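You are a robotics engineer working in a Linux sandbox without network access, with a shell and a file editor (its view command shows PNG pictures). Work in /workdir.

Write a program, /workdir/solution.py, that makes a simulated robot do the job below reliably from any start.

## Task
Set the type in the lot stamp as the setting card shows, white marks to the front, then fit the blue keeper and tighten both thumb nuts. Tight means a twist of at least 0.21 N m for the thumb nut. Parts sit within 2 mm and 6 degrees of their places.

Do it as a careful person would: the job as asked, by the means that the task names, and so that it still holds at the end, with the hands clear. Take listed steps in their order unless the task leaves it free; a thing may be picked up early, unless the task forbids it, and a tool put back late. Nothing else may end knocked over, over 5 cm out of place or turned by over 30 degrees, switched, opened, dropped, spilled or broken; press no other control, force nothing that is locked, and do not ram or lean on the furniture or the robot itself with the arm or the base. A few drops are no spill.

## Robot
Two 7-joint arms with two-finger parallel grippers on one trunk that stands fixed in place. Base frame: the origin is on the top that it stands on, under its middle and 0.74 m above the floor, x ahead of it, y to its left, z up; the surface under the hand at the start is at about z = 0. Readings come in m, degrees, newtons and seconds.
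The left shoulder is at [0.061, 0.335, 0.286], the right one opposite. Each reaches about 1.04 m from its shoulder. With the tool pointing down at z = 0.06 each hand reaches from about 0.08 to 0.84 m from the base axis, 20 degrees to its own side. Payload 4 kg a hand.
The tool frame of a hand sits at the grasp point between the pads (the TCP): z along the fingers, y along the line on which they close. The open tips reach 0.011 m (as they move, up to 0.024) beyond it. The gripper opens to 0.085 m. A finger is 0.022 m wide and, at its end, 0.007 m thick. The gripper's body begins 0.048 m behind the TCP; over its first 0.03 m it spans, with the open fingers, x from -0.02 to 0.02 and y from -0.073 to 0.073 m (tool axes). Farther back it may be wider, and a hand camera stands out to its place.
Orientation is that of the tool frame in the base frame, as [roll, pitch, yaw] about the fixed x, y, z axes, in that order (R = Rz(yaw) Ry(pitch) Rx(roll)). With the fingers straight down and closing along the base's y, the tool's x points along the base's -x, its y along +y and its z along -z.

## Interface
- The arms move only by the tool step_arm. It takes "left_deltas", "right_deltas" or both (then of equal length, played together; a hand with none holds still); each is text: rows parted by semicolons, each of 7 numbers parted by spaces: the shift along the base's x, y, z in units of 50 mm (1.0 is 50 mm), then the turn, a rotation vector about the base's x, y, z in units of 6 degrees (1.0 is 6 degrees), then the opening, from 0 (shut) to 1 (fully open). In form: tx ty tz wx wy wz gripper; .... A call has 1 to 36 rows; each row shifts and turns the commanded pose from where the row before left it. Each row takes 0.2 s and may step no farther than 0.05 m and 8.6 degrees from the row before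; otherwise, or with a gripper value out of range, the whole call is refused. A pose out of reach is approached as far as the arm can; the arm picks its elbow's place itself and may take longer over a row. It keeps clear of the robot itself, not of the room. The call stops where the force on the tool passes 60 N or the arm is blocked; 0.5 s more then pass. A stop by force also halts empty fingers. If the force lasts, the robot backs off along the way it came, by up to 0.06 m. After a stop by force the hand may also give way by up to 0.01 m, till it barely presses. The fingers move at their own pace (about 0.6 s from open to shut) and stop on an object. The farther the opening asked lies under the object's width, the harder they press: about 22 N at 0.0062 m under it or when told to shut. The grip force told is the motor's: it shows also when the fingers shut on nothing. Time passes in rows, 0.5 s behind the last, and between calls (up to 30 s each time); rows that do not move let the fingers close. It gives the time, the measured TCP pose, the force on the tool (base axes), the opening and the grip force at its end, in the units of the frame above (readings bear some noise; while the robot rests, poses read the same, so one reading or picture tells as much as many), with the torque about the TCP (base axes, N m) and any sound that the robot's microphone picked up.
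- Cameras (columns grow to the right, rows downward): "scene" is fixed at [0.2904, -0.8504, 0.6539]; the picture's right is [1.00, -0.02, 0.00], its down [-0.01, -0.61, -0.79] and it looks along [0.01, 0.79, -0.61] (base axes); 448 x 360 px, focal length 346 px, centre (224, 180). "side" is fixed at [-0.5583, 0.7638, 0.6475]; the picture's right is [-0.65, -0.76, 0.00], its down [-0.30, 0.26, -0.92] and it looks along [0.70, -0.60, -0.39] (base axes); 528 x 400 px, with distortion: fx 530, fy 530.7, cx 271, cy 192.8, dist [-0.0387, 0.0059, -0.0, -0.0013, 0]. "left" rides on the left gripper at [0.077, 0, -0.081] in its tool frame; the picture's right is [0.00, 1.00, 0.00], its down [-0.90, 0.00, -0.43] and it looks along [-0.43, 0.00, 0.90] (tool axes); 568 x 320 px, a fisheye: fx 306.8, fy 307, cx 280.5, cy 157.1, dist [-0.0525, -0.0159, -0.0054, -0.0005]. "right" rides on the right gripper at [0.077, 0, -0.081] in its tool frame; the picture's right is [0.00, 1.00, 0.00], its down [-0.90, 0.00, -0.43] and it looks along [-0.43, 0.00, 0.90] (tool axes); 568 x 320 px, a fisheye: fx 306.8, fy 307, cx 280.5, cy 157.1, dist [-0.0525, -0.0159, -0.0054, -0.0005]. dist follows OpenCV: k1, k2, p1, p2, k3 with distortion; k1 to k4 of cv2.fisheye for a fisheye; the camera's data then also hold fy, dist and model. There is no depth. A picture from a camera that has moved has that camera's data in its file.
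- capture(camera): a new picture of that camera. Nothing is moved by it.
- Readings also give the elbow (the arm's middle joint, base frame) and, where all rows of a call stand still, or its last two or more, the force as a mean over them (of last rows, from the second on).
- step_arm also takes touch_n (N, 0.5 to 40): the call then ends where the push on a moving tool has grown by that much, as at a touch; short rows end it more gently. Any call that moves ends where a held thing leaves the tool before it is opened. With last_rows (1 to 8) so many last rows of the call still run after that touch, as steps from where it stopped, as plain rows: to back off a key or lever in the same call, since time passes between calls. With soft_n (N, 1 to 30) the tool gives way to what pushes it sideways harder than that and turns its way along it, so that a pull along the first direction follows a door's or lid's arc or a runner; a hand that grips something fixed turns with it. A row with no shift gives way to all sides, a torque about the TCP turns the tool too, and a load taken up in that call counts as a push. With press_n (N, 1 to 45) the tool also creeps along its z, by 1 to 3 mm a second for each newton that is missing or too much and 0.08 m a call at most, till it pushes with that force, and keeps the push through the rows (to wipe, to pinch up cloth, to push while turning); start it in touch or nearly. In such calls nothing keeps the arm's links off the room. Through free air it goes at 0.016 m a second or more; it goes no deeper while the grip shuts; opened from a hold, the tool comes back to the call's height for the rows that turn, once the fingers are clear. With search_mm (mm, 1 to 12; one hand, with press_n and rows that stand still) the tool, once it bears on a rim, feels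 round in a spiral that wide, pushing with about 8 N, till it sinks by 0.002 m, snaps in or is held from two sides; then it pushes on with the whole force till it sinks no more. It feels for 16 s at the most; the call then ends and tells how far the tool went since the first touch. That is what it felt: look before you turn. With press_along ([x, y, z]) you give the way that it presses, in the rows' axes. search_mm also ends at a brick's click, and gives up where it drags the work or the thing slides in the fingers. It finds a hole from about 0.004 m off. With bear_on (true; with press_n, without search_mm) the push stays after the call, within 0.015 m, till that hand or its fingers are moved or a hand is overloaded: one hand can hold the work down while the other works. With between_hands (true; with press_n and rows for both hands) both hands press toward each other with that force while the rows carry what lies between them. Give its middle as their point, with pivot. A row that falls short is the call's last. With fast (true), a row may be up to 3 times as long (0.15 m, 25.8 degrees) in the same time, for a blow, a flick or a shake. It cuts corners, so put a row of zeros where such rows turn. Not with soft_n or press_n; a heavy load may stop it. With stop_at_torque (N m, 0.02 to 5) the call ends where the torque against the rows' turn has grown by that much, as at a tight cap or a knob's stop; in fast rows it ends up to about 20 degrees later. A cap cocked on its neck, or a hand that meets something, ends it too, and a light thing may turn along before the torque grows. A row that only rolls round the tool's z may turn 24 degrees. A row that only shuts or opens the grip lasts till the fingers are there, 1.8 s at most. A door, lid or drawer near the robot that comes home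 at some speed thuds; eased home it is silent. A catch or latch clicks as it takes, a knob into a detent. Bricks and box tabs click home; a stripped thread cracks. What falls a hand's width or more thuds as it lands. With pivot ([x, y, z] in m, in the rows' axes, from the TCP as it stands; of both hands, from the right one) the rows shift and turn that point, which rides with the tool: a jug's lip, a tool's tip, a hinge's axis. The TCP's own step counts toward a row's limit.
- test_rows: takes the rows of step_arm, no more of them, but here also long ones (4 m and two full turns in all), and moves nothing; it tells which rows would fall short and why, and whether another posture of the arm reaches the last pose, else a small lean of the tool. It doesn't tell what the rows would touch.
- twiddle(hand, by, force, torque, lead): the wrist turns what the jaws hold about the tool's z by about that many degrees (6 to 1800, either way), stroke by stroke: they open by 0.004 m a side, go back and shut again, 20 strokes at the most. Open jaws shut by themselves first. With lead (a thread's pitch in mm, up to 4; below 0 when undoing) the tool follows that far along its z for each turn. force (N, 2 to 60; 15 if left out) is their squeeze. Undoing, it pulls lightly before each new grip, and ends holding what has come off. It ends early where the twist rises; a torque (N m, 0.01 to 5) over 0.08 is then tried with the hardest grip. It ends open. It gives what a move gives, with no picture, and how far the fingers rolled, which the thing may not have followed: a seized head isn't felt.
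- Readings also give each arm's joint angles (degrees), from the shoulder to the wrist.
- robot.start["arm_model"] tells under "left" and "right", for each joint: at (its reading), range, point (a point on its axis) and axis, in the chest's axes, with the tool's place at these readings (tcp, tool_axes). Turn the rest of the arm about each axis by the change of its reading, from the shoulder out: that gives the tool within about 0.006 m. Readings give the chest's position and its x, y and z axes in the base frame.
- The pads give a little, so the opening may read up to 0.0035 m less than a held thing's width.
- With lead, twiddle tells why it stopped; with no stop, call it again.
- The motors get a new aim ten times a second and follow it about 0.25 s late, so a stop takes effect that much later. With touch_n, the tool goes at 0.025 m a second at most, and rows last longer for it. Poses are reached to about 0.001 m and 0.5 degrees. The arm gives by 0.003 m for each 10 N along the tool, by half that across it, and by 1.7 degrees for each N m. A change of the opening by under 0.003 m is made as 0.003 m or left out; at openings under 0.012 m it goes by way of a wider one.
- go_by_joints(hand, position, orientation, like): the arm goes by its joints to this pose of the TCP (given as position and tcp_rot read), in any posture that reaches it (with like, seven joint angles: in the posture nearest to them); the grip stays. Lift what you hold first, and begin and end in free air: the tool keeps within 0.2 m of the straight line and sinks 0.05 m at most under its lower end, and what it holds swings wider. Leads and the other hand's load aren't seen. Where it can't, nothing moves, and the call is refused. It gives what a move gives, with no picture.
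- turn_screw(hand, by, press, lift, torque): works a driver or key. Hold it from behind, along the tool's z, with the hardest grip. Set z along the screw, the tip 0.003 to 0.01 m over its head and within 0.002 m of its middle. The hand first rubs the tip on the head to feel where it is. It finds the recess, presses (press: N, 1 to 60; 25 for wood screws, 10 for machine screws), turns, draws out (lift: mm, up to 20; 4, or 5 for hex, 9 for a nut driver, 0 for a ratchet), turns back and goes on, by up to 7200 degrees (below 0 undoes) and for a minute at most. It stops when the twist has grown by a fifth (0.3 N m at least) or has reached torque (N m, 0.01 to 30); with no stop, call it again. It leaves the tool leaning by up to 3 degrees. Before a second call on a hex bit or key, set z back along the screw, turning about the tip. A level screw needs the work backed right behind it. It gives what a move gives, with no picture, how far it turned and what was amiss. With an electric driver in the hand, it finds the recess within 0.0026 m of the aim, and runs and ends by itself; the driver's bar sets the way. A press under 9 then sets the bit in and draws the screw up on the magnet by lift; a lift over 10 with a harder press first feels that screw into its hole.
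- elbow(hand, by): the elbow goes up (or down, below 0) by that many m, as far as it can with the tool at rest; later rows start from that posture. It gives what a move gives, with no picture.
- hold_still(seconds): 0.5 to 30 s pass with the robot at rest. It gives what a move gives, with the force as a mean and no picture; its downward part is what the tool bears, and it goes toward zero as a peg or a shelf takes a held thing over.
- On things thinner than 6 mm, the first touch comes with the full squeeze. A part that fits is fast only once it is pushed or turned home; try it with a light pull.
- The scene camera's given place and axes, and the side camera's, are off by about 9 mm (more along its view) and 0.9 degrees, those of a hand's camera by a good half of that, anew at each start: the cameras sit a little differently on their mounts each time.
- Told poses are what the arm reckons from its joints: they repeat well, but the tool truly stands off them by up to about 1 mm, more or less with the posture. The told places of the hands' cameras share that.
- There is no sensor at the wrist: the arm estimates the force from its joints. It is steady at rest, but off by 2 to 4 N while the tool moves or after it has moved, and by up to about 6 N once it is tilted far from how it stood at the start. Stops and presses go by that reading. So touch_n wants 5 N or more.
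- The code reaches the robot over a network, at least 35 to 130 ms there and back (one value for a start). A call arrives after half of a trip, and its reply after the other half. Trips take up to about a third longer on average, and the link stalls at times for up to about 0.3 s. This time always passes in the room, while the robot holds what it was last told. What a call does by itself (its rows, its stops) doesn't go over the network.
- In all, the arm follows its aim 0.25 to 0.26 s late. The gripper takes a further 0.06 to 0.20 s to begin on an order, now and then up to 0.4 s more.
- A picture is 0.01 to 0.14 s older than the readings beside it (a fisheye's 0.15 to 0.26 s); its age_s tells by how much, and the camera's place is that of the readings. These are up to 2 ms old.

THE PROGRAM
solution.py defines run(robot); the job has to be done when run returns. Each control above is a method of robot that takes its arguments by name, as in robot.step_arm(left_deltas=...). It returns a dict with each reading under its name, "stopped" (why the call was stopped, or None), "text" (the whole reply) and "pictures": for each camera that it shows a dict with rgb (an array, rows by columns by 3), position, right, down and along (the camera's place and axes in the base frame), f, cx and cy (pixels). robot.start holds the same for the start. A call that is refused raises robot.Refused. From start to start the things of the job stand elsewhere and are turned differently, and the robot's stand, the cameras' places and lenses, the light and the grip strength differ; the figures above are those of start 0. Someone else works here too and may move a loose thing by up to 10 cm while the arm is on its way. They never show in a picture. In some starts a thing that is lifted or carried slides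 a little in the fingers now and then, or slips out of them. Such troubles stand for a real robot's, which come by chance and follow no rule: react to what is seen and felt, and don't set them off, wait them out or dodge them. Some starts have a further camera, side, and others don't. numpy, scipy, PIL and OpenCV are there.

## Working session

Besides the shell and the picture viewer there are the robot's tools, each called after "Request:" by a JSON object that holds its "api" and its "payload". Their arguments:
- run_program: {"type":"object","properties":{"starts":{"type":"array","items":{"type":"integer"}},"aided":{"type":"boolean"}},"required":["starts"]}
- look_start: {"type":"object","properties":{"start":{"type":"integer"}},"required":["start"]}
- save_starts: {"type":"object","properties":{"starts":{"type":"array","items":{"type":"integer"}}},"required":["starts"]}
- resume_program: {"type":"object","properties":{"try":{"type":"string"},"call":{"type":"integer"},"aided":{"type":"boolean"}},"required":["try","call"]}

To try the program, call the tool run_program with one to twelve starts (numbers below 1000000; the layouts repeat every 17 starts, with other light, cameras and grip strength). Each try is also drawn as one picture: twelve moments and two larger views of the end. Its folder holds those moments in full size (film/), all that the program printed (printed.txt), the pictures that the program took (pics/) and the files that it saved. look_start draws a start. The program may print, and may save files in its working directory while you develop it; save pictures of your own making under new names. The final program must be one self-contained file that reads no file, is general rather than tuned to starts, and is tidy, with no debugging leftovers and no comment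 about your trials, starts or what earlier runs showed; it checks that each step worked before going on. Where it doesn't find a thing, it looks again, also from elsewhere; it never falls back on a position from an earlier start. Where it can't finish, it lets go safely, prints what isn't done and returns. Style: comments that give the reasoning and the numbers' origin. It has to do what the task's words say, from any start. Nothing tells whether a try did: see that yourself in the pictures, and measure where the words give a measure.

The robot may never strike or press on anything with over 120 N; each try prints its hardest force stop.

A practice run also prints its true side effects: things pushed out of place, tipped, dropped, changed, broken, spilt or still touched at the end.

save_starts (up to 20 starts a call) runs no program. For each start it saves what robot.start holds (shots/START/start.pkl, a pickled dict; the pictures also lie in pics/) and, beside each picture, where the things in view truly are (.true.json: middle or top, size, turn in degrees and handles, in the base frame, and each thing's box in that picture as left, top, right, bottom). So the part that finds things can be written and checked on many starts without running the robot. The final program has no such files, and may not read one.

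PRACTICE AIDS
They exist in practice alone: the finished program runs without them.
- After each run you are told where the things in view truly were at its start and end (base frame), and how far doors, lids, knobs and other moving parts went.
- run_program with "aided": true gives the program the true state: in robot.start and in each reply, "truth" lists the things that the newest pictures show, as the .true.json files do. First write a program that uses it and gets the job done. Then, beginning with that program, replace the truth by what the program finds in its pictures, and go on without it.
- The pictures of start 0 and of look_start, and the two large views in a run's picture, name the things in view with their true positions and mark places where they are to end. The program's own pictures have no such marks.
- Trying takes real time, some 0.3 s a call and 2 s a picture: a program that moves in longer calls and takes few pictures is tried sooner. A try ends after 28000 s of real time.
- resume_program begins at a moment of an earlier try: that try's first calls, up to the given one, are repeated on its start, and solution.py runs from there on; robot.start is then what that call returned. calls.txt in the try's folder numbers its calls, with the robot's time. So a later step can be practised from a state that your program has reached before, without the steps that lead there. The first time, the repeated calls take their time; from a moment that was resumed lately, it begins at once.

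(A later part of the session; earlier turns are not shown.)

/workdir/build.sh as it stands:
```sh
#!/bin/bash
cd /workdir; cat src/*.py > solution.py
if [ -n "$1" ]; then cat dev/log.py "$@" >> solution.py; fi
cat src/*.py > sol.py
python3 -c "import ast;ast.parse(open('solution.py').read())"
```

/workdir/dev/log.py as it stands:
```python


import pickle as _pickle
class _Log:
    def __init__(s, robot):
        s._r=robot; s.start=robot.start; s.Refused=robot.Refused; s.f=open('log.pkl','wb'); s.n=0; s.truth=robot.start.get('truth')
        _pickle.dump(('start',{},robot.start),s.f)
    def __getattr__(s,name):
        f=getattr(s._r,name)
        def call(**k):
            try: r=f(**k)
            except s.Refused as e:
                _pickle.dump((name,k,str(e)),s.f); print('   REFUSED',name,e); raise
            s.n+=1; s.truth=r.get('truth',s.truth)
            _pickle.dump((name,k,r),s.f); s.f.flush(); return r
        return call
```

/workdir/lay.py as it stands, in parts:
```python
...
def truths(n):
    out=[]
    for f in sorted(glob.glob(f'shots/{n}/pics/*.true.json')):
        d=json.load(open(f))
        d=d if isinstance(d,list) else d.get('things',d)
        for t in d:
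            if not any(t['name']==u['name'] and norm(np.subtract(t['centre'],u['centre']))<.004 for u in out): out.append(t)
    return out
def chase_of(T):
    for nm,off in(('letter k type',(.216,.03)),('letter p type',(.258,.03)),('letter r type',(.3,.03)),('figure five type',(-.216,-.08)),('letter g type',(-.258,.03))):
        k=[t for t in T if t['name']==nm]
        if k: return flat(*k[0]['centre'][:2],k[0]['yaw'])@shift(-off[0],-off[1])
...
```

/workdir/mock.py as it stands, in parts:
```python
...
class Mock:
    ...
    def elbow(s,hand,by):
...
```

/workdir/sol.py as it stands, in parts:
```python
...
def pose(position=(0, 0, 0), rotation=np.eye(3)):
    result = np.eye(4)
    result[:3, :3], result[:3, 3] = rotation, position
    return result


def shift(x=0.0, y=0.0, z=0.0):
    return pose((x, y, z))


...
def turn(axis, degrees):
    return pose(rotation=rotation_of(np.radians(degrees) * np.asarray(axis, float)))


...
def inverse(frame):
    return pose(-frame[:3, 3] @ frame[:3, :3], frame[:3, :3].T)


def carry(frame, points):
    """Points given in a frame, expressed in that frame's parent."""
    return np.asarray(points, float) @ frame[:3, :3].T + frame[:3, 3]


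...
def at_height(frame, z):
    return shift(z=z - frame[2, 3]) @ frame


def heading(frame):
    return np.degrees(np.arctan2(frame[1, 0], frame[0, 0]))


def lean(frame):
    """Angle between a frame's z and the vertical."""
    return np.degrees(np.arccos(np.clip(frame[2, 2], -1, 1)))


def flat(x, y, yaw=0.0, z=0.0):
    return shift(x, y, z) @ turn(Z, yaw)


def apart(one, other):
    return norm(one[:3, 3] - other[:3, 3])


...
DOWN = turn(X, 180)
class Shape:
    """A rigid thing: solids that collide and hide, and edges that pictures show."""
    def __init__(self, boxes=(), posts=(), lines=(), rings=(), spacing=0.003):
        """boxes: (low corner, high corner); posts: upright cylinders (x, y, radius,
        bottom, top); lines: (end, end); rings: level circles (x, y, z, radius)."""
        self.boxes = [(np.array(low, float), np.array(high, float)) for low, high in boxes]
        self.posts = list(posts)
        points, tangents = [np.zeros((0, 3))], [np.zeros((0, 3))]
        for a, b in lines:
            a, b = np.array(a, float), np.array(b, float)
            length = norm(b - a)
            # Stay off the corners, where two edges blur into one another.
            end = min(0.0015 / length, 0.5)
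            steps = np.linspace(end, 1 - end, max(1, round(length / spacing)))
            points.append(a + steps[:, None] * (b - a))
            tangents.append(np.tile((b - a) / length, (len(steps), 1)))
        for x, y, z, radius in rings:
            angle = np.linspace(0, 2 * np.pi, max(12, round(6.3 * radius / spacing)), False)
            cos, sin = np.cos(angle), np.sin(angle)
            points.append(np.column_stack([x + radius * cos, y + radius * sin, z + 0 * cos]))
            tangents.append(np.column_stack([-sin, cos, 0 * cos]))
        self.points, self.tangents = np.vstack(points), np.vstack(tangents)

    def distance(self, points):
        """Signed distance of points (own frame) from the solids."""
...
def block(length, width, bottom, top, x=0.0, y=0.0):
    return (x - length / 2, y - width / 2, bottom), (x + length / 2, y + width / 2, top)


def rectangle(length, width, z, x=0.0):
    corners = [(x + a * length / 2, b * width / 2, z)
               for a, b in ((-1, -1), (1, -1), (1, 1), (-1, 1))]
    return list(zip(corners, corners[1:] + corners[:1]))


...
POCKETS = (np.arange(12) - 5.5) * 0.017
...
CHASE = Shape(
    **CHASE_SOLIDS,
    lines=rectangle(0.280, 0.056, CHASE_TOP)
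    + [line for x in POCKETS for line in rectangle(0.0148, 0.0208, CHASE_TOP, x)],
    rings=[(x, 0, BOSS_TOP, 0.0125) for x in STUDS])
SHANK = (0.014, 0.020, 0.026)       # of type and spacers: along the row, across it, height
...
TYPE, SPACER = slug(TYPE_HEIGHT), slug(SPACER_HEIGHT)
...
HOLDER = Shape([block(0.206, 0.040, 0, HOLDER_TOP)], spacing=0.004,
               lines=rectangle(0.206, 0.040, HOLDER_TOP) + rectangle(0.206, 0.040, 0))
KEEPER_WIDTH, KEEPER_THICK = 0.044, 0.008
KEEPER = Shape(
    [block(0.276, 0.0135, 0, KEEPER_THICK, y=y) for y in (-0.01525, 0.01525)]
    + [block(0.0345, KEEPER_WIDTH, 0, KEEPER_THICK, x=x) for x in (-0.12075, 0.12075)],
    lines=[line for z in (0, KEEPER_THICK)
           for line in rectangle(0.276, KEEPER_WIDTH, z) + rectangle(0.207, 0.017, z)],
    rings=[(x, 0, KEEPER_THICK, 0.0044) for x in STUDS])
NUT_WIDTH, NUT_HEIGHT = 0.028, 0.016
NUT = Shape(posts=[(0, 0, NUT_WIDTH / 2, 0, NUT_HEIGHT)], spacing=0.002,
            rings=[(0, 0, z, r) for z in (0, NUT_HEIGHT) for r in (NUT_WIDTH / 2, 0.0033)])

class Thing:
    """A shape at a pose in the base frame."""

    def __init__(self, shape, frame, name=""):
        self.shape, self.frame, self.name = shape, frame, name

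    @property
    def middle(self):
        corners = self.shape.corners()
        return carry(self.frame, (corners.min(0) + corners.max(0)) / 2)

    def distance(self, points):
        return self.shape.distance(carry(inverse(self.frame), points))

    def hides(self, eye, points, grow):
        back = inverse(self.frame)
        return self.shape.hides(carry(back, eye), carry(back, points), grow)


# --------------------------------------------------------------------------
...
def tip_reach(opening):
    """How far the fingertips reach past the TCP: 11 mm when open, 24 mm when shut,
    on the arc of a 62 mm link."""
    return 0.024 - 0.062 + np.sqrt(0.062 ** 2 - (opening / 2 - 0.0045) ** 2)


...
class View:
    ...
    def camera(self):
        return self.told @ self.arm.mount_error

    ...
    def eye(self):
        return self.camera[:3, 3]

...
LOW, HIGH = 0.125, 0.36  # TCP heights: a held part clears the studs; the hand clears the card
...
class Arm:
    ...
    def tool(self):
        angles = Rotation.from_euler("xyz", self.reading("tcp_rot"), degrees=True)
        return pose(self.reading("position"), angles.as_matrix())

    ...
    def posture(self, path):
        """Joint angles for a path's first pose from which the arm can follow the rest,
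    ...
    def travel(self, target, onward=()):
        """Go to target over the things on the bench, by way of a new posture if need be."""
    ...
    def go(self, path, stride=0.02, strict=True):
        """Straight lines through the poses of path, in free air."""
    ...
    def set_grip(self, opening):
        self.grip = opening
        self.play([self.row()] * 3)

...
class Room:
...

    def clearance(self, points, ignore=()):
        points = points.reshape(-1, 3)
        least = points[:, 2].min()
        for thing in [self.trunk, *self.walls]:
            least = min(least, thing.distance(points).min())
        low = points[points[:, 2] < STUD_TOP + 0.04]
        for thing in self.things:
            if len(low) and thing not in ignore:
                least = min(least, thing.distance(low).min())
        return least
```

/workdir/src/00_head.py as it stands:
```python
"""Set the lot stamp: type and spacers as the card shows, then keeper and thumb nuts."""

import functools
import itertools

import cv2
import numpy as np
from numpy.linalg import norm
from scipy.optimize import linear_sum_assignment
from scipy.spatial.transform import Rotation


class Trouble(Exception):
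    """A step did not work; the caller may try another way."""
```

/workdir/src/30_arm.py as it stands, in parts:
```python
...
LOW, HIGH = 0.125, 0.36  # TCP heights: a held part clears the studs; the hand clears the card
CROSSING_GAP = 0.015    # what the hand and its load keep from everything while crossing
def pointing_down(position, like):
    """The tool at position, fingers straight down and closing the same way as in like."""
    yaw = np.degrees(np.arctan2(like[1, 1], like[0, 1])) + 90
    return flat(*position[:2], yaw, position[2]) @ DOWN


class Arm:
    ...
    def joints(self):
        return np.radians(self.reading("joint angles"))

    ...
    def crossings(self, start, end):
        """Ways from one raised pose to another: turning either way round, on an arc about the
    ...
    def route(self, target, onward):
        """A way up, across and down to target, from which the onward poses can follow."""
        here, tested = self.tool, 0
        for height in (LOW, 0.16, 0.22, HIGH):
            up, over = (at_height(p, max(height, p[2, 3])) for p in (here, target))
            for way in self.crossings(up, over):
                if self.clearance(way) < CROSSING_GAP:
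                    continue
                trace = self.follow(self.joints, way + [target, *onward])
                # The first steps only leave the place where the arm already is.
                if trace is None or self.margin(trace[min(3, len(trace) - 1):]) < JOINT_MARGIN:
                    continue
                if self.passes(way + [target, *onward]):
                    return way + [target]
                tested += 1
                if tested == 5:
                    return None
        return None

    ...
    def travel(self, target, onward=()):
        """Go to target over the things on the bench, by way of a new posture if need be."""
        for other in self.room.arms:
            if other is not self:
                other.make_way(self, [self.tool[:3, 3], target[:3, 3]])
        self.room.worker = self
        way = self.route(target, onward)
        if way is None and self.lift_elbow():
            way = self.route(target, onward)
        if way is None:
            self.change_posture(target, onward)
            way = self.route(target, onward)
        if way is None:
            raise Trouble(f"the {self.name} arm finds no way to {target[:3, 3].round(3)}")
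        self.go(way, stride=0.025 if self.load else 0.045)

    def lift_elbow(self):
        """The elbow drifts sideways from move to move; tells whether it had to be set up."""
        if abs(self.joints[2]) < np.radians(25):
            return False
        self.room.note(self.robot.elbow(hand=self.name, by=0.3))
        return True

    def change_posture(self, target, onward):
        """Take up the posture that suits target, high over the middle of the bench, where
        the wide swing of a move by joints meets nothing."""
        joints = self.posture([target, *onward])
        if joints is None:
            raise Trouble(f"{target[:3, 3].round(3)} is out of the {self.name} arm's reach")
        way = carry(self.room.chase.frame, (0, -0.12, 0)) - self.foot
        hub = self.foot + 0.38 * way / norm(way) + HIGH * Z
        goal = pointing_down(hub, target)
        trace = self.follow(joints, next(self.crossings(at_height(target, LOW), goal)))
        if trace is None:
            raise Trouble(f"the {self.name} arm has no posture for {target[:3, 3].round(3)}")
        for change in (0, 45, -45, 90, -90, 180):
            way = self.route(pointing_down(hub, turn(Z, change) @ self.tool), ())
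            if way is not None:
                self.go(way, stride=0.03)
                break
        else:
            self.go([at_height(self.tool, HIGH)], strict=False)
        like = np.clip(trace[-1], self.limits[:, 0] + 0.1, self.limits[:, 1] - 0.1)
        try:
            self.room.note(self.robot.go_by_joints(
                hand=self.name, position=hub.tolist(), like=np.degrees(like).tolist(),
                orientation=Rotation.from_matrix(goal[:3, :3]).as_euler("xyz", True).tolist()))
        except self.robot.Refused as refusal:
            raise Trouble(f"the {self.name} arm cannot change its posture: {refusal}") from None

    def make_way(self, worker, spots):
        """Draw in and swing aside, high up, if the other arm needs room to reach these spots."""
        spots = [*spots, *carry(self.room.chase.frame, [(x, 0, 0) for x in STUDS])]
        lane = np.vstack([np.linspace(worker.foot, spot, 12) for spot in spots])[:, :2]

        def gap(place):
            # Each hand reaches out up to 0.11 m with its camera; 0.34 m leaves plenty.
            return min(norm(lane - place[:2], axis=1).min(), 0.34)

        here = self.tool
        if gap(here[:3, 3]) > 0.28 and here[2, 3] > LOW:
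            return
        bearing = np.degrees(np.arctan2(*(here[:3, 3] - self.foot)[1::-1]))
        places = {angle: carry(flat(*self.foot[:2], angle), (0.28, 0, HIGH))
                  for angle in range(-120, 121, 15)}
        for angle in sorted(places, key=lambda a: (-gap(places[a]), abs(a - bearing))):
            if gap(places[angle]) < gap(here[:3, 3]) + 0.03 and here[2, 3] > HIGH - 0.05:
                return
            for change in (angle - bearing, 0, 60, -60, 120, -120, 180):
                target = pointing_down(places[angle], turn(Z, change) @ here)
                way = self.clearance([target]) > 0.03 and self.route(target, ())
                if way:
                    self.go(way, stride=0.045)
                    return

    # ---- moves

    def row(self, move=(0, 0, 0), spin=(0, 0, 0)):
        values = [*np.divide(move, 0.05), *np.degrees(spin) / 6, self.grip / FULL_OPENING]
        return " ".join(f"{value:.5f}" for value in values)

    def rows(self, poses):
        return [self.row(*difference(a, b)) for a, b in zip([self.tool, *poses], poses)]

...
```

View /tmp/a.png

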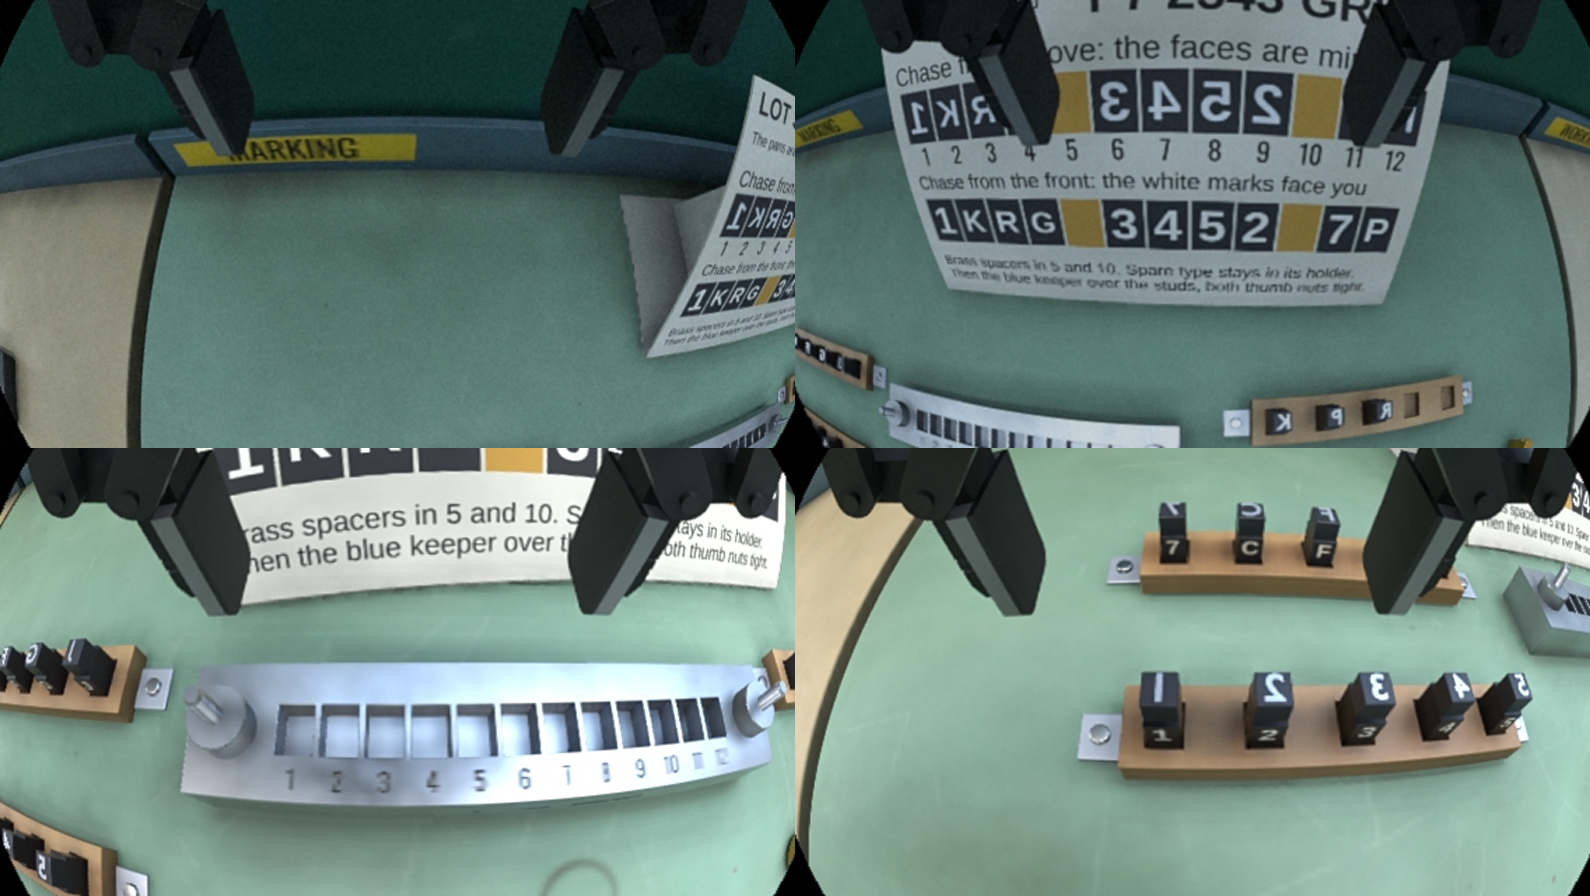

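```bash
cd /workdir && python3 - <<'EOF'
s=open('src/10_geometry.py').read()
s=s.replace('''

class Thing:
''','''
# The card is an A3 sheet that leans back. Its frame has its origin in the middle of the
# lower edge, y up the sheet and z out of it; the solid takes in the prop behind it.
CARD_WIDTH, CARD_HEIGHT, CARD_SLOPE = 0.420, 0.297, 62.0
CARD = Shape([block(CARD_WIDTH, CARD_HEIGHT, -0.17, 0, y=CARD_HEIGHT / 2)], spacing=0.008,
             lines=rectangle(CARD_WIDTH, CARD_HEIGHT, 0, y=CARD_HEIGHT / 2))


class Thing:
''',1)
s=s.replace('''def rectangle(length, width, z, x=0.0):
    corners = [(x + a * length / 2, b * width / 2, z)''','''def rectangle(length, width, z, x=0.0, y=0.0):
    corners = [(x + a * length / 2, y + b * width / 2, z)''')
open('src/10_geometry.py','w').write(s)
EOF
cat > src/60_grasp.py <<'EOF'


# --------------------------------------------------------------------------
# Ways to hold a part, and the choice between them
# --------------------------------------------------------------------------

PAD_HALF = 0.011        # half a finger's width
SLACK = 0.009           # how much wider than the part the jaws come down
CHANGE_OF_HANDS = 1.5   # what it costs to call in the other arm; 10 degrees of lean cost 1


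class Grasp:
    """The tool's pose in a part's frame, from the place of the fingertips' middle.
    A positive tilt, about the closing line, raises the camera's side of the hand."""

    def __init__(self, x, z, tilt, width, side=0.0):
        tips = turn(Z, side) @ shift(x, 0, z) @ DOWN @ turn(Y, tilt)
        self.tool, self.width = tips @ shift(z=-tip_reach(width)), width


def dip(tilt):
    """How far a tilted fingertip's corner hangs below its middle."""
    return PAD_HALF * abs(np.sin(np.radians(tilt)))


def setting_grasps(shape):
    """Grasps with which a part can be put in its final place."""
    if shape is NUT:
        # By its upper half: with the nut home, the turning fingers pass 3 mm over the type.
        return [Grasp(0, 0.008, 0, NUT_WIDTH, side) for side in range(0, 360, 30)]
    if shape is KEEPER:
        return [Grasp(0, 0.0015 + dip(tilt), tilt, KEEPER_WIDTH) for tilt in (0, -10, -20)]
    # Across the row, the camera over the pockets still empty. The fingers end 2.4 mm above
    # the chase and 2 mm short of the neighbour's shank, whose face is 10 mm from the middle.
    return [Grasp(-0.008 + PAD_HALF * (np.cos(np.radians(tilt))
                                       + np.tan(np.radians(max(tilt, 0)))),
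                  0.015 + dip(tilt), tilt, SHANK[1])
            for tilt in (0, -8, 8, -16, 16, -24, 24)]


def moving_grasps(shape):
    """Grasps with which a part can be stood upright on the bench."""
    if shape is NUT:
        return [Grasp(0, 0.003 + dip(tilt), tilt, NUT_WIDTH, side)
                for side in range(0, 360, 30) for tilt in (0, -15, 15, -30, 30, 45)]
    if shape is KEEPER:
        return [Grasp(x, 0.0015 + dip(tilt), tilt, KEEPER_WIDTH, side) for side in (0, 180)
                for x in (0, -0.025, 0.025) for tilt in (0, -10, 10, -20, 20)]
    # The tips reach 4 mm past a point 17 mm up the shank. The camera touches the bench from
    # 40 degrees on one side, the wrist from 70 on the other.
    return [Grasp(0.004 * np.sin(np.radians(tilt)), height - 0.004 * np.cos(np.radians(tilt)),
                  tilt, SHANK[side % 180 == 0], side)
            for side in (0, 90, 180, 270) for height in (0.017, 0.023)
            for tilt in (0, -15, 15, -30, 30, 45, 60)]


def likenesses(shape):
    """The turns that leave a part looking the same."""
    if shape is TYPE:
        return [np.eye(4)]
    return [turn(Z, angle) for angle in range(0, 360, 30 if shape is NUT else 180)]


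def slant(tool):
    return 180 - lean(tool)


def drawn_back(tool, height):
    """The tool raised by height, within the plane of its pads."""
    up = Z - tool[2, 1] * tool[:3, 1]
    return pose(up * height / up[2]) @ tool


def overhead(tool):
    return drawn_back(tool, max(LOW - tool[2, 3], 0.04))


class Move:
    """One arm takes a part with a grasp and puts it down at goal."""

    def __init__(self, arm, part, grasp, goal):
        self.arm, self.part, self.grasp, self.goal = arm, part, grasp, goal
        self.pick, self.place = part.frame @ grasp.tool, goal @ grasp.tool
        self.cost = ((slant(self.pick) + slant(self.place)) / 20
                     + CHANGE_OF_HANDS * (arm is not arm.room.worker))

    def room_at(self, tool):
        """What the open hand keeps from other things on its way down to a pose."""
        way = [drawn_back(tool, height) for height in (0, 0.01, 0.025, 0.045, 0.07)]
        return self.arm.clearance(way, self.grasp.width + SLACK, [self.part], loaded=False)

    def in_reach(self, tool):
        return self.arm.posture([overhead(tool), tool]) is not None


def direct_moves(room, part, goals):
    """Moves that take a part straight to one of the goals, the easiest first."""
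    if lean(part.frame) > 10:
        return
    moves = [Move(arm, part, grasp, goal) for arm in room.arms
             for grasp in setting_grasps(part.shape) for goal in goals]
    yield from workable(moves)


def workable(moves):
    """Those of the moves that have room and are in reach; ample room goes before ease."""
    rooms, reaches = {}, {}

    def known(table, test, move, tool):
        key = (move.arm.name, move.grasp.width, tool.round(5).tobytes())
        if key not in table:
            table[key] = test(move, tool)
        return table[key]

    for move in moves:
        gap = known(rooms, Move.room_at, move, move.pick)
        move.cost += np.inf if gap < 0.001 else 2 * max(0, 1 - gap / 0.005)
    for move in sorted((m for m in moves if m.cost < np.inf), key=lambda m: m.cost):
        if (known(reaches, Move.in_reach, move, move.pick)
                and known(rooms, Move.room_at, move, move.place) > 0.001
                and known(reaches, Move.in_reach, move, move.place)):
            yield move


def free_spots(room, part):
    """Upright poses on the bench in front of the chase, with room for the hand all round."""
    spots = []
    for x, y in itertools.product(np.arange(-0.2, 0.21, 0.04), np.arange(-0.24, -0.07, 0.02)):
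        spot = at_height(room.chase.frame @ shift(x, y), 0)
        points = carry(spot, part.shape.corners()) * (1, 1, 0) + 0.004 * Z
        gap = min(thing.distance(points).min() for thing in room.obstacles if thing is not part)
        reach = [norm(spot[:3, 3] - arm.foot) for arm in room.arms]
        # With the tool upright an arm works best from 0.3 to 0.6 m off its foot.
        awkward = sum(max(0.3 - r, r - 0.6, 0) for r in reach)
        if gap > 0.015:
            spots.append((20 * max(0.045 - gap, 0) + 3 * awkward + apart(spot, part.frame), spot))
    return [spot for _, spot in sorted(spots, key=lambda entry: entry[0])]


def detours(room, part):
    """Moves that stand a part upright on a free spot, for a better grasp from there."""
    sides = (0, 180) if part.shape is KEEPER else (0, 90, 180, 270)
    for spot in free_spots(room, part)[:3]:
        moves = [Move(arm, part, grasp, spot @ turn(Z, side)) for arm in room.arms
                 for grasp in moving_grasps(part.shape) for side in sides]
        yield from workable([move for move in moves if slant(move.pick) < 66])
EOF
python3 - <<'EOF'
s=open('/workdir/src/40_room.py').read()
s=s.replace('''    def clearance(self, points, ignore=()):
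        points = points.reshape(-1, 3)
        least = points[:, 2].min()
        for thing in [self.trunk, *self.walls]:
            least = min(least, thing.distance(points).min())
''','''    @property
    def obstacles(self):
        return [self.trunk, *self.walls, *self.things]

    def clearance(self, points, ignore=()):
        """The least distance of the points from the bench and what stands on it."""
        points = points.reshape(-1, 3)
        # The bench is level and flat, so a millimetre and a half over it is as good as five.
        least = points[:, 2].min() * (1 if points[:, 2].min() > 0.0015 else 0) + 0.004
        least = min(least, self.trunk.distance(points).min() - 0.012)
        for wall in self.walls:
            least = min(least, wall.distance(points).min() - 0.003)
''')
s=s.replace('''        least = points[:, 2].min() * (1 if points[:, 2].min() > 0.0015 else 0) + 0.004
''','''        lowest = points[:, 2].min()
        least = lowest + 0.0036 if lowest > 0.0014 else 0.0
''')
s=s.replace('''            if len(low) and thing not in ignore:
                least = min(least, thing.distance(low).min())
''','''            near = low[norm(low[:, :2] - thing.frame[:2, 3], axis=1) < thing.shape.radius + 0.04]
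            if len(near) and thing not in ignore:
                least = min(least, thing.distance(near).min())
''')
open('/workdir/src/40_room.py','w').write(s)
s=open('/workdir/src/10_geometry.py').read()
s=s.replace('''        self.points, self.tangents = np.vstack(points), np.vstack(tangents)
''','''        self.points, self.tangents = np.vstack(points), np.vstack(tangents)
        self.radius = norm(self.corners(), axis=1).max()
''')
open('/workdir/src/10_geometry.py','w').write(s)
EOF
cat > dry.py <<'EOF'
import sys,time,numpy as np,lay
from sol import *
from mock import Mock
SEAT={}
for row,(x0,y) in zip(('12345','7CFGJ','KPR'),((-.384,-.08),(-.384,.03),(.216,.03))):
    for i,c in enumerate(row): SEAT[c]=(x0+.042*i,y)
CARDS={0:(0.568,-0.075,-85)}
def world(n):
    m=Mock(n); room=Room(m); T=lay.truths(n); C=lay.chase_of(T)
    room.chase=Thing(CHASE,C,'chase'); room.things=[room.chase]+[Thing(HOLDER,C@shift(x,y),'holder') for x,y in((-.3,-.08),(-.3,.03),(.3,.03))]
    room.things+=[Thing(TYPE,C@shift(*SEAT[c],.008),c) for c in SEAT]
    room.walls=[Thing(Shape([((-2,.33,0),(2,1,2))]),C)]
    card=C@shift(0,.14)
    for t in T:
        F=flat(*t['centre'][:2],t['yaw'])
        if 'card' in t['name']: card=F@shift(0,-.0965)
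        if 'nut' in t['name']: room.things.append(Thing(NUT,F,'nut'))
        if 'keeper' in t['name']: room.things.append(Thing(KEEPER,F,'keeper'))
        if 'spacer' in t['name']:
            if t['tilt']==90: F=F@shift(z=.01)@turn(X,90)@shift(z=-.017)
            if t['tilt']==61: F=F@shift(z=.014)@turn(Y,-61)@shift(z=-.017)
            room.things.append(Thing(SPACER,F,'_'))
    room.walls.append(Thing(CARD,card@turn(X,62)))
    room.worker=room.arms[n!=10]
    return m,room
def do(m,room,part,goals,log):
    for k in range(3):
        t=time.time(); final=True
        mv=next(direct_moves(room,part,goals),None)
        if mv is None: final=False; mv=next(detours(room,part),None)
        if mv is None: log.append(part.name+':NONE'); return
        a=mv.arm; log.append('%s:%s%d/%d%s'%(part.name,a.name[0],slant(mv.pick).round(),slant(mv.place).round(),'' if final else '*'))
        try:
            a.set_grip(.085); a.travel(overhead(mv.pick),[mv.pick]); a.set_grip(mv.grasp.width); a.go([mv.pick]); room.things.remove(part); a.load=Thing(part.shape,inverse(mv.grasp.tool))
            a.go([overhead(mv.pick)]); a.travel(overhead(mv.place),[mv.place]); a.go([mv.place]); a.load=None; part.frame=mv.goal; room.things.append(part); a.go([overhead(mv.place)])
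        except Trouble as e: log.append('TROUBLE(%s)'%e); a.load=None; return
        if time.time()-t>8: log.append('[%ds]'%(time.time()-t))
        if final: return
if __name__=='__main__':
  for n in map(int,sys.argv[1:]):
    t=time.time(); m,room=world(n); C=room.chase.frame; log=[]; done=[]
    for a in room.arms: a.go([at_height(a.tool,.36)])
    for c,x in list(zip('1KRG_3452_7P',POCKETS))+[('keeper',0),('nut',-.122),('nut',.122)]:
        p=[t for t in room.things if t.name==c and t not in done][0]; done.append(p)
        G=C@shift(x,0,{'keeper':.046,'nut':.054}.get(c,.02))
        do(m,room,p,[G@l for l in likenesses(p.shape)],log)
    print(n,' '.join(log),'|',round(m.t),m.calls,round(m.least,3),m.bad,round(time.time()-t))
EOF
./build.sh; (timeout 550 python3 dry.py 0 1 2 3 4 5 6 7 > /tmp/d1.txt 2>&1 &  timeout 550 python3 dry.py 10 11 12 13 14 15 16 8 9 > /tmp/d2.txt 2>&1; wait); cat /tmp/d1.txt /tmp/d2.txt
```

```text
0 1:r8/8 K:r0/0 R:r0/0 G:r0/0 _:r0/0 3:r0/0 4:r0/0 5:r0/0 2:r0/0 _:r0/0 7:l0/0 P:l0/0 keeper:l0/0 nut:l0/0 nut:l0/0 | 230 {'step': 126, 'test': 34} 0.107 [] 2
1 1:r8/8 K:r0/0 R:r0/0 G:r0/0 _:r0/0 3:r0/0 4:r0/0 5:r0/0 2:r0/0 _:l15/15* _:l0/0 7:l0/0 P:l0/0 keeper:l0/0 nut:l0/0 nut:l0/0 TROUBLE(the left arm finds no way to [ 0.231 -0.308  0.125]) | 265 {'step': 129, 'test': 35, 'joints': 3, 'elbow': 2} 0.047 [] 8
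2 1:r8/8 K:r0/0 R:r0/0 G:r0/0 _:r0/0 3:r0/0 4:r0/0 5:r0/0 2:r0/0 _:r0/0 7:l0/0 P:l0/0 keeper:l0/0 nut:l0/0 nut:l0/0 | 231 {'step': 125, 'test': 33} 0.138 [] 2
3 1:r8/8 K:r0/0 R:r0/0 G:r0/0 _:r0/0 3:r0/0 4:r0/0 5:r0/0 2:r0/0 _:r8/8 7:l0/0 P:l0/0 keeper:l0/0 nut:l0/0 nut:r0/0 | 229 {'step': 127, 'test': 34} 0.131 [] 3
4 1:r8/8 K:r0/0 R:r0/0 G:r0/0 _:l0/0 3:r0/0 4:r0/0 5:r0/0 2:r0/0 _:l0/0 TROUBLE(the left arm finds no way to [ 0.202 -0.313  0.125]) 7:l0/0 P:l0/0 keeper:l10/10* keeper:l0/0 nut:l0/0 nut:l0/0 | 276 {'step': 131, 'test': 35, 'joints': 2, 'elbow': 1} 0.063 [] 8
5 1:r0/0 K:r0/0 R:r0/0 G:r0/0 _:r8/8 3:r0/0 4:r0/0 5:r0/0 2:r0/0 _:r24/24 7:r0/0 P:r0/0 keeper:r0/0 nut:l0/0 nut:r0/0 | 267 {'step': 130, 'test': 35, 'joints': 2, 'elbow': 1} 0.106 [] 5
6 1:r0/0 K:r0/0 R:r0/0 G:r0/0 _:r8/8 3:r0/0 4:r0/0 5:r0/0 2:r0/0 _:r0/0 7:r8/8 P:r0/0 keeper:r0/0 nut:l0/0 nut:l0/0 | 229 {'step': 126, 'test': 33} 0.05 [] 2
7 1:r8/8 K:r0/0 R:r0/0 G:r0/0 _:r24/24 3:r0/0 4:r0/0 5:r0/0 2:r0/0 _:r8/8 7:l0/0 P:l0/0 keeper:l0/0 nut:l0/0 nut:l0/0 | 227 {'step': 125, 'test': 33} 0.135 [] 2
10 1:l0/0 K:l0/0 R:l0/0 G:l0/0 _:l45/45* _:l0/0 3:l0/0 4:l0/0 5:l0/0 2:l0/0 _:NONE 7:l0/0 P:l0/0 keeper:l10/10 nut:l0/0 nut:l15/15* TROUBLE(the left arm finds no way to [0.183 0.049 0.125]) | 242 {'step': 124, 'test': 31, 'joints': 1} 0.119 [] 5
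11 1:r0/0 K:r0/0 R:r0/0 G:r0/0 _:r31/30* _:r0/0 3:r0/0 4:r0/0 5:r0/0 2:r0/0 _:r0/0 7:r0/0 P:r0/0 keeper:l0/0 nut:l0/0 nut:l15/15* nut:l0/0 | 253 {'step': 142, 'test': 37} 0.042 [] 4
12 1:r0/0 K:r0/0 R:r0/0 G:r0/0 _:r24/24 3:r0/0 4:r0/0 5:r0/0 2:r0/0 _:r0/0 7:r0/0 P:r0/0 keeper:l0/0 nut:l30/30* TROUBLE(the left arm finds no way to [ 0.153 -0.287  0.125]) nut:r15/15* nut:r0/0 | 250 {'step': 127, 'test': 34, 'joints': 1} 0.103 [] 5
13 1:r0/0 K:r0/0 R:r0/0 G:r0/0 _:r8/8 3:r0/0 4:r0/0 5:r0/0 2:r0/0 _:r0/0 7:r0/0 P:r0/0 keeper:l0/0 nut:l0/0 nut:r0/0 | 234 {'step': 125, 'test': 33} 0.108 [] 3
14 1:r8/8 K:r0/0 R:r0/0 G:r0/0 _:r8/8 3:r0/0 4:r0/0 5:r0/0 2:r0/0 _:r0/0 7:l0/0 P:l0/0 keeper:l0/0 nut:l0/0 nut:l15/15* nut:l0/0 | 250 {'step': 135, 'test': 36, 'joints': 1} 0.043 [] 4
15 1:r8/8 K:r0/0 R:r0/0 G:r0/0 _:l0/0 3:l8/8 4:l0/0 5:l0/0 2:r0/0 _:r0/0 TROUBLE(the right arm finds no way to [ 0.365 -0.532  0.125]) 7:l0/0 TROUBLE(the left arm finds no way to [ 0.375 -0.11   0.125]) P:l0/0 TROUBLE(the left arm finds no way to [ 0.405 -0.291  0.125]) keeper:l0/0 TROUBLE(the left arm finds no way to [ 0.209 -0.014  0.125]) nut:l0/0 TROUBLE(the left arm finds no way to [ 0.309 -0.23   0.125]) nut:r0/0 TROUBLE(the right arm finds no way to [ 0.318 -0.35   0.125]) | 227 {'step': 95, 'test': 590, 'elbow': 3, 'joints': 6} -0.068 ['limit', 'limit'] 300
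16 1:r0/0 K:r0/0 R:r0/0 G:r0/0 _:l8/8 3:l0/0 4:l0/0 5:l0/0 2:l0/0 _:l0/0 7:l0/0 P:r0/0 keeper:r0/0* TROUBLE(the right arm finds no way to [0.133 0.045 0.125]) nut:l0/0 nut:r0/0 | 266 {'step': 123, 'test': 35, 'joints': 2, 'elbow': 1} 0.053 [] 5
8 1:r8/8 K:r0/0 R:r0/0 G:r0/0 _:r0/0 3:r0/0 4:r0/0 5:r0/0 2:r0/0 _:r0/0 7:l0/0 P:l0/0 keeper:l0/0 nut:l0/0 nut:l0/0 | 224 {'step': 125, 'test': 33} 0.096 [] 2
9 1:r16/16 K:r0/0 R:r0/0 G:r0/0 _:r0/0 3:r0/0 4:r0/0 5:r0/0 2:r8/8 _:r0/0 7:l0/0 P:l0/0 keeper:l0/0 nut:l0/0 nut:l0/0 | 238 {'step': 126, 'test': 33} 0.078 [] 3
```

```bash
cd /workdir && python3 - <<'EOF'
s=open('src/30_arm.py').read()
s=s.replace('''            for way in self.crossings(up, over):
                if self.clearance(way) < CROSSING_GAP:
                    continue
''','''            # Next to the trunk the way's ends are themselves closer than the usual gap.
            gap = np.clip(self.clearance([up, over]) - 0.002, 0.003, CROSSING_GAP)
            for way in self.crossings(up, over):
                if self.clearance(way) < gap:
                    continue
''')
s=s.replace('''        for other in self.room.arms:
            if other is not self:
                other.make_way(self, [self.tool[:3, 3], target[:3, 3]])
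        self.room.worker = self
''','''        self.claim(target[:3, 3])
''')
s=s.replace('''    def lift_elbow(self):''','''    def claim(self, *spots):
        """Have the other arm leave room for this one to go to these spots."""
        self.room.worker = self
        for other in self.room.arms:
            if other is not self:
                other.make_way(self, [self.tool[:3, 3], *spots])

    def lift_elbow(self):''')
s=s.replace('''        goal = pointing_down(hub, target)
''','''        self.claim(hub, target[:3, 3])
        goal = pointing_down(hub, target)
''')
open('src/30_arm.py','w').write(s)
s=open('src/60_grasp.py').read()
a=s.index('class Grasp:'); b=s.index('def likenesses')
s=s[:a]+'''Grasp = collections.namedtuple("Grasp", "tool width")    # the tool's pose in the part's frame


def grasp_at(x, z, tilt, width, side=0.0):
    """The grasp with the fingertips' middle at (x, 0, z) of the part's frame, turned by side
    about the part's z. A positive tilt, about the closing line, raises the camera."""
    tips = turn(Z, side) @ shift(x, 0, z) @ DOWN @ turn(Y, tilt)
    return Grasp(tips @ shift(z=-tip_reach(width)), width)


def kept_above(grasp, frame, level):
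    """The grasp, drawn back till the fingertips' corners are above level with the part there."""
    tool = frame @ grasp.tool
    corners = [(x, y, tip_reach(grasp.width)) for x in (-PAD_HALF, PAD_HALF)
               for y in (-grasp.width / 2 - 0.012, grasp.width / 2 + 0.012)]
    short = max(level - carry(tool, corners)[:, 2].min(), 0)
    return Grasp(inverse(frame) @ drawn_back(tool, short), grasp.width)


def setting_grasps(shape):
    """Grasps with which a part can be put in its final place."""
    if shape is NUT:
        # By its upper half: with the nut home, the turning fingers pass 3 mm over the type.
        return [grasp_at(0, 0.008, 0, NUT_WIDTH)]
    if shape is KEEPER:
        return [kept_above(grasp_at(0, 0, tilt, KEEPER_WIDTH), np.eye(4), TIP_GAP)
                for tilt in (0, -10, -20)]
    # Across the row, the camera over the pockets still empty. The fingers end 2.4 mm above
    # the chase and 2 mm short of the neighbour's shank, whose face is 10 mm from the middle.
    grasps = []
    for tilt in (0, -8, 8, -16, 16):
        x = PAD_HALF * (np.cos(np.radians(tilt)) + np.tan(np.radians(max(tilt, 0)))) - 0.008
        grasps.append(kept_above(grasp_at(x, 0, tilt, SHANK[1]), np.eye(4), 0.015))
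    return grasps


def moving_grasps(part):
    """Grasps with which a part can be taken from where it is and stood upright on the bench."""
    if part.shape is NUT:
        grasps = [grasp_at(0, 0.003, tilt, NUT_WIDTH, side)
                  for side in range(0, 360, 30) for tilt in (0, -15, 15, -30, 30, 45)]
    elif part.shape is KEEPER:
        grasps = [grasp_at(x, 0, tilt, KEEPER_WIDTH, side) for side in (0, 180)
                  for x in (0, -0.025, 0.025) for tilt in (0, -10, 10, -20, 20)]
    else:
        # The tips reach 4 mm past a point on the shank's axis. The camera would touch the
        # bench at a tilt of 40 degrees one way, the wrist at 70 degrees the other way.
        grasps = [grasp_at(0.004 * np.sin(np.radians(tilt)),
                           height - 0.004 * np.cos(np.radians(tilt)),
                           tilt, SHANK[side % 180 == 0], side)
                  for side in (0, 90, 180, 270) for height in (0.017, 0.023)
                  for tilt in (0, -15, 15, -30, 30, 45, 60)]
    return [kept_above(kept_above(grasp, np.eye(4), TIP_GAP), part.frame, TIP_GAP)
            for grasp in grasps if slant(part.frame @ grasp.tool) < 66]


'''+s[b:]
s=s.replace('''CHANGE_OF_HANDS''','''TIP_GAP = 0.0016        # between fingertips and bench: the tool is within 1 mm of its reading
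CHANGE_OF_HANDS''',1)
s=s.replace('''    moves = [Move(arm, part, grasp, goal) for arm in room.arms
             for grasp in setting_grasps(part.shape) for goal in goals]
    yield from workable(moves)
''','''    yield from workable([Move(arm, part, Grasp(same @ tool, width), goal @ inverse(same))
                         for arm in room.arms for tool, width in setting_grasps(part.shape)
                         for same in likenesses(part.shape)])
''').replace("def direct_moves(room, part, goals):","def direct_moves(room, part, goal):").replace("straight to one of the goals,","straight to its goal,")
s=s.replace('''        moves = [Move(arm, part, grasp, spot @ turn(Z, side)) for arm in room.arms
                 for grasp in moving_grasps(part.shape) for side in sides]
        yield from workable([move for move in moves if slant(move.pick) < 66])
''','''        yield from workable([Move(arm, part, grasp, spot @ turn(Z, side)) for side in sides
                             for grasp in moving_grasps(part) for arm in room.arms])
''')
open('src/60_grasp.py','w').write(s)
s=open('src/00_head.py').read()
s=s.replace("import functools","import collections\nimport functools")
open('src/00_head.py','w').write(s)
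s=open('dry.py').read()
s=s.replace("[G@l for l in likenesses(p.shape)]","G")
open('dry.py','w').write(s)
EOF
./build.sh; (timeout 250 python3 dry.py 1 4 5 7 15 > /tmp/d1.txt 2>&1 &  timeout 250 python3 dry.py 10 11 12 14 16 > /tmp/d2.txt 2>&1; wait); cat /tmp/d1.txt /tmp/d2.txt
```

```text
10 1:l0/0 K:l0/0 R:l0/0 G:l0/0 _:l45/45* _:l0/0 3:l0/0 4:l0/0 5:l0/0 2:l0/0 _:l30/60* _:l0/0 7:l0/0 P:l0/0 keeper:l10/10 nut:l0/0 nut:l15/15* nut:l0/0 | 280 {'step': 149, 'test': 37} 0.116 [] 5
11 1:r0/0 K:r0/0 R:r0/0 G:r0/0 _:r31/30* _:r0/0 3:r0/0 4:r0/0 5:r0/0 2:r0/0 _:r0/0 7:r0/0 P:r0/0 keeper:r10/10 nut:l0/0 nut:l15/15* nut:l0/0 | 258 {'step': 142, 'test': 37} 0.043 [] 4
12 1:r0/0 K:r0/0 R:r0/0 G:r0/0 _:r8/8 3:r0/0 4:r0/0 5:r0/0 2:r0/0 _:r0/0 7:r0/0 P:r0/0 keeper:r10/10 nut:r45/45* nut:r0/0 nut:r15/15* nut:r0/0 | 256 {'step': 139, 'test': 35} 0.103 [] 4
14 1:r8/8 K:r0/0 R:r0/0 G:r0/0 _:r8/8 3:r0/0 4:r0/0 5:r0/0 2:r0/0 _:r0/0 7:l0/0 P:l0/0 keeper:l0/0 nut:l0/0 nut:l15/15* nut:l0/0 | 249 {'step': 135, 'test': 36, 'joints': 1} 0.043 [] 4
16 1:r0/0 K:r0/0 R:r0/0 G:r0/0 _:l8/8 3:l0/0 4:l0/0 5:l0/0 2:l0/0 _:l0/0 7:l0/0 P:r0/0 keeper:r20/20 nut:l0/0 nut:r0/0 | 259 {'step': 128, 'test': 36, 'joints': 1} 0.053 [] 4
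```

```bash
cd /workdir && cat > /tmp/t.py <<'EOF'
import sys; sys.path.insert(0,'/workdir')
import dry,sol,numpy as np
from sol import *
o=Arm.route
def r(s,t,on):
    w=o(s,t,on); print('  route',s.name,np.degrees(s.joints).round(),t[:3,3].round(2),round(heading(t)),round(slant(t)),w is not None,flush=True); return w
Arm.route=r
m,room=dry.world(1); C=room.chase.frame; log=[]; done=[]
for a in room.arms: a.go([at_height(a.tool,.36)])
for c,x in list(zip('1KRG_3452_7P',POCKETS))+[('keeper',0),('nut',-.122),('nut',.122)]:
    p=[t for t in room.things if t.name==c and t not in done][0]; done.append(p)
    dry.do(m,room,p,C@shift(x,0,{'keeper':.046,'nut':.054}.get(c,.02)),log); print(log[-2:],m.bad,flush=True)
EOF
timeout 40 python3 /tmp/t.py 2>&1 | sed -n '22,70p' | cut -c1-200
```

```text
  route right [  50.   31.   -5.  102.    3.   47. -146.] [0.24 0.28 0.12] -90 0 True
  route right [  71.   53.   -3.   56.    3.   71. -164.] [0.32 0.01 0.12] -90 0 True
['3:r0/0', '4:r0/0'] []
  route right [  48.   29.   -5.  105.    3.   46. -145.] [0.24 0.23 0.12] -90 0 True
  route right [  70.   47.   -4.   68.    3.   64. -164.] [ 0.32 -0.01  0.12] -90 0 True
['4:r0/0', '5:r0/0'] []
  route right [  47.   28.   -5.  108.    3.   45. -144.] [0.24 0.36 0.12] -90 0 True
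  route right [  75.   71.   -2.   16.    2.   92. -165.] [ 0.32 -0.03  0.12] -90 0 True
['5:r0/0', '2:r0/0'] []
  route right [  45.   27.   -5.  110.    3.   44. -142.] [ 0.06 -0.61  0.36] 131 0 True
  route left [  -8.   12.  129.  102.   -9.   85. -157.] [ 0.17 -0.26  0.12] 34 15 False
  route left [  48.    5.  174.  101.   -0.   83. -169.] [ 0.17 -0.26  0.12] 34 15 False
  route left [  48.    5.  174.  101.   -0.   83. -169.] [ 0.22 -0.01  0.36] -65 0 False
  route left [  48.    5.  174.  101.   -0.   83. -169.] [ 0.22 -0.01  0.36] -20 0 False
  route left [  48.    5.  174.  101.   -0.   83. -169.] [ 0.22 -0.01  0.36] -110 0 False
  route left [  48.    5.  174.  101.   -0.   83. -169.] [ 0.22 -0.01  0.36] 25 0 False
  route left [  48.    5.  174.  101.   -0.   83. -169.] [ 0.22 -0.01  0.36] -155 0 False
  route left [  48.    5.  174.  101.   -0.   83. -169.] [ 0.22 -0.01  0.36] 115 0 False
  route left [ 63.   9.  -2.  87.   0.  84. -99.] [ 0.17 -0.26  0.12] 34 15 True
  route left [  69.   46.   -7.   73.  -11.   57. -101.] [ 0.21 -0.02  0.12] 0 15 True
  route left [ 44.  31. -18. 107.  -5.  51. -56.] [ 0.2  -0.02  0.12] -90 0 True
  route left [ 42.  29. -36. 113.  24.  45.  -1.] [ 0.32 -0.04  0.12] -90 0 True
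['_:l15/15*', '_:l0/0'] []
  route left [ 32.  37. -34.  99.  25.  52.  13.] [0.35 0.4  0.12] -90 0 True
  route left [-46.  22. -41. 127.  23.  39.  79.] [ 0.32 -0.06  0.12] -90 0 True
['_:l0/0', '7:l0/0'] []
  route left [ 34.  38. -35.  96.  26.  54.  12.] [ 0.36 -0.24  0.12] -90 0 True
  route left [ 51.  58. -32.  52.  27.  76.  14.] [ 0.32 -0.08  0.12] -90 0 True
['7:l0/0', 'P:l0/0'] []
  route left [ 35.  40. -35.  93.  26.  55.  11.] [0.14 0.07 0.12] 72 0 True
  route left [ 17.  49. -89. 131.  57.  64. 148.] [0.32 0.02 0.12] -90 0 True
['P:l0/0', 'keeper:l0/0'] []
  route left [ 24.  32. -36. 108.  25.  48.  17.] [ 0.18 -0.11  0.12] -79 0 True
  route left [ 54.  36. -32.  98.  23.  52. -16.] [0.32 0.14 0.13] -90 0 True
['keeper:l0/0', 'nut:l0/0'] []
  route left [  5.  24. -39. 123.  23.  40.  30.] [ 0.23 -0.31  0.12] 155 0 True
  route left [ 59.  66. -55.  45.  49.  85. 110.] [ 0.32 -0.1   0.13] -90 0 True
['nut:l0/0', 'nut:l0/0'] []
```

```bash
cd /workdir && python3 - <<'EOF'
s=open('src/30_arm.py').read()
s=s.replace('''        if abs(self.joints[2]) < np.radians(25):
            return False
''','''        raised, swivel = np.degrees(self.joints[1:3])
        # With the upper arm near upright there is no telling which way is up for the elbow.
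        if raised < 20 or not 25 < abs(swivel) < 120:
            return False
''')
s=s.replace("hub = self.foot + 0.38 * way","hub = self.foot + 0.42 * way")
a=s.index("        places = {angle:"); b=s.index("    # ---- moves")
s=s[:a]+'''        # At 0.4 m the upper arm stays off the upright, where joints 1 and 3 trade places.
        places = [(carry(flat(*self.foot[:2], angle), (radius, 0, HIGH)), angle - bearing, radius)
                  for angle in range(-120, 121, 15) for radius in (0.4, 0.28)]
        places.sort(key=lambda place: (-gap(place[0]), -place[2], abs(place[1])))
        for place, swing, _ in places:
            if gap(place) < gap(here[:3, 3]) + 0.03 and here[2, 3] > HIGH - 0.05:
                return
            for change in (swing, swing + 90, swing - 90):
                target = pointing_down(place, turn(Z, change) @ here)
                way = self.clearance([target]) > 0.03 and self.route(target, ())
                if way:
                    self.go(way, stride=0.045)
                    return

'''+s[b:]
s=s.replace('Draw in and swing aside, high up,','Swing aside, high up,')
open('src/30_arm.py','w').write(s)
EOF
./build.sh; sed -i 's/dry.world(1)/dry.world(int(sys.argv[1]))/' /tmp/t.py; timeout 20 python3 /tmp/t.py 15 2>&1 | sed -n '13,45p' | cut -c1-200
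```

```text
['R:r0/0', 'G:r0/0'] []
  route right [  56.   33.   14.   99.  -10.   50. -128.] [ 0.34 -0.61  0.36] 178 0 True
  route left [-60.  12.  19.  84.  -4.  85. 157.] [ 0.22 -0.26  0.12] 53 0 True
  route left [  86.   51.   25.   65.  -20.   69. -115.] [ 0.38 -0.01  0.12] -90 0 True
['G:r0/0', '_:l0/0'] []
  route left [ 38.  33. -13.  99.   9.  49.  35.] [0.3  0.26 0.12] -90 8 True
  route left [ 16.  13. -10. 135.  16.  37.  51.] [ 0.38 -0.03  0.12] -90 8 True
['_:l0/0', '3:l8/8'] []
  route left [ 44.  39. -12.  89.  14.  61.  28.] [0.3  0.22 0.12] -90 0 True
  route left [  8.  13. -18. 135.   7.  33.  58.] [ 0.38 -0.04  0.12] -90 0 True
['3:l8/8', '4:l0/0'] []
  route left [ 39.  36. -16.  93.  12.  52.  30.] [0.3  0.18 0.12] -90 0 True
  route left [ 15.  15. -21. 131.   9.  35.  48.] [ 0.38 -0.06  0.12] -90 0 True
['4:l0/0', '5:l0/0'] []
  route left [ 40.  38. -18.  90.  14.  54.  28.] [0.26 0.68 0.36] 21 0 True
  route right [  -6.   15.   52.   84.  -12.   86. -124.] [0.3  0.31 0.12] -90 0 False
  route right [  -6.   15.   52.   84.  -12.   86. -124.] [0.29 0.02 0.36] 178 0 False
  route right [  -6.   15.   52.   84.  -12.   86. -124.] [0.29 0.02 0.36] -137 0 False
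  route right [  -6.   15.   52.   84.  -12.   86. -124.] [0.29 0.02 0.36] 133 0 True
  route right [  57.   15.    1.   80.   -0.   86. -147.] [0.3  0.31 0.12] -90 0 True
  route right [  70.   62.    1.   38.   -1.   81. -159.] [ 0.38 -0.08  0.12] -90 0 True
['5:l0/0', '2:r0/0'] []
  route right [  38.   27.   -1.  110.    1.   44. -129.] [ 0.37 -0.53  0.12] 165 0 True
  route right [ -10.   24.   32.  118.  -19.   43. -142.] [ 0.38 -0.09  0.12] -90 0 True
['2:r0/0', '_:r0/0'] []
  route right [  37.   25.   -0.  112.    0.   43. -127.] [ 0.41 -0.53  0.36] -157 0 True
  route left [-43.  12.  21.  84.  -4.  85.  44.] [0.4  0.35 0.12] -90 0 True
  route left [-13.  21. -12. 120.   7.  39.  86.] [ 0.38 -0.11  0.12] -90 0 True
['_:r0/0', '7:l0/0'] []
  route right [  -8.   12.   29.   84.   -6.   85. -121.] [ 0.26 -0.68  0.36] 173 0 True
  route left [ 48.  42. -11.  81.   9.  58.  29.] [ 0.4  -0.29  0.12] -90 0 True
  route left [60. 70. -9. 19.  9. 91. 27.] [ 0.38 -0.13  0.12] -90 0 True
['7:l0/0', 'P:l0/0'] []
```

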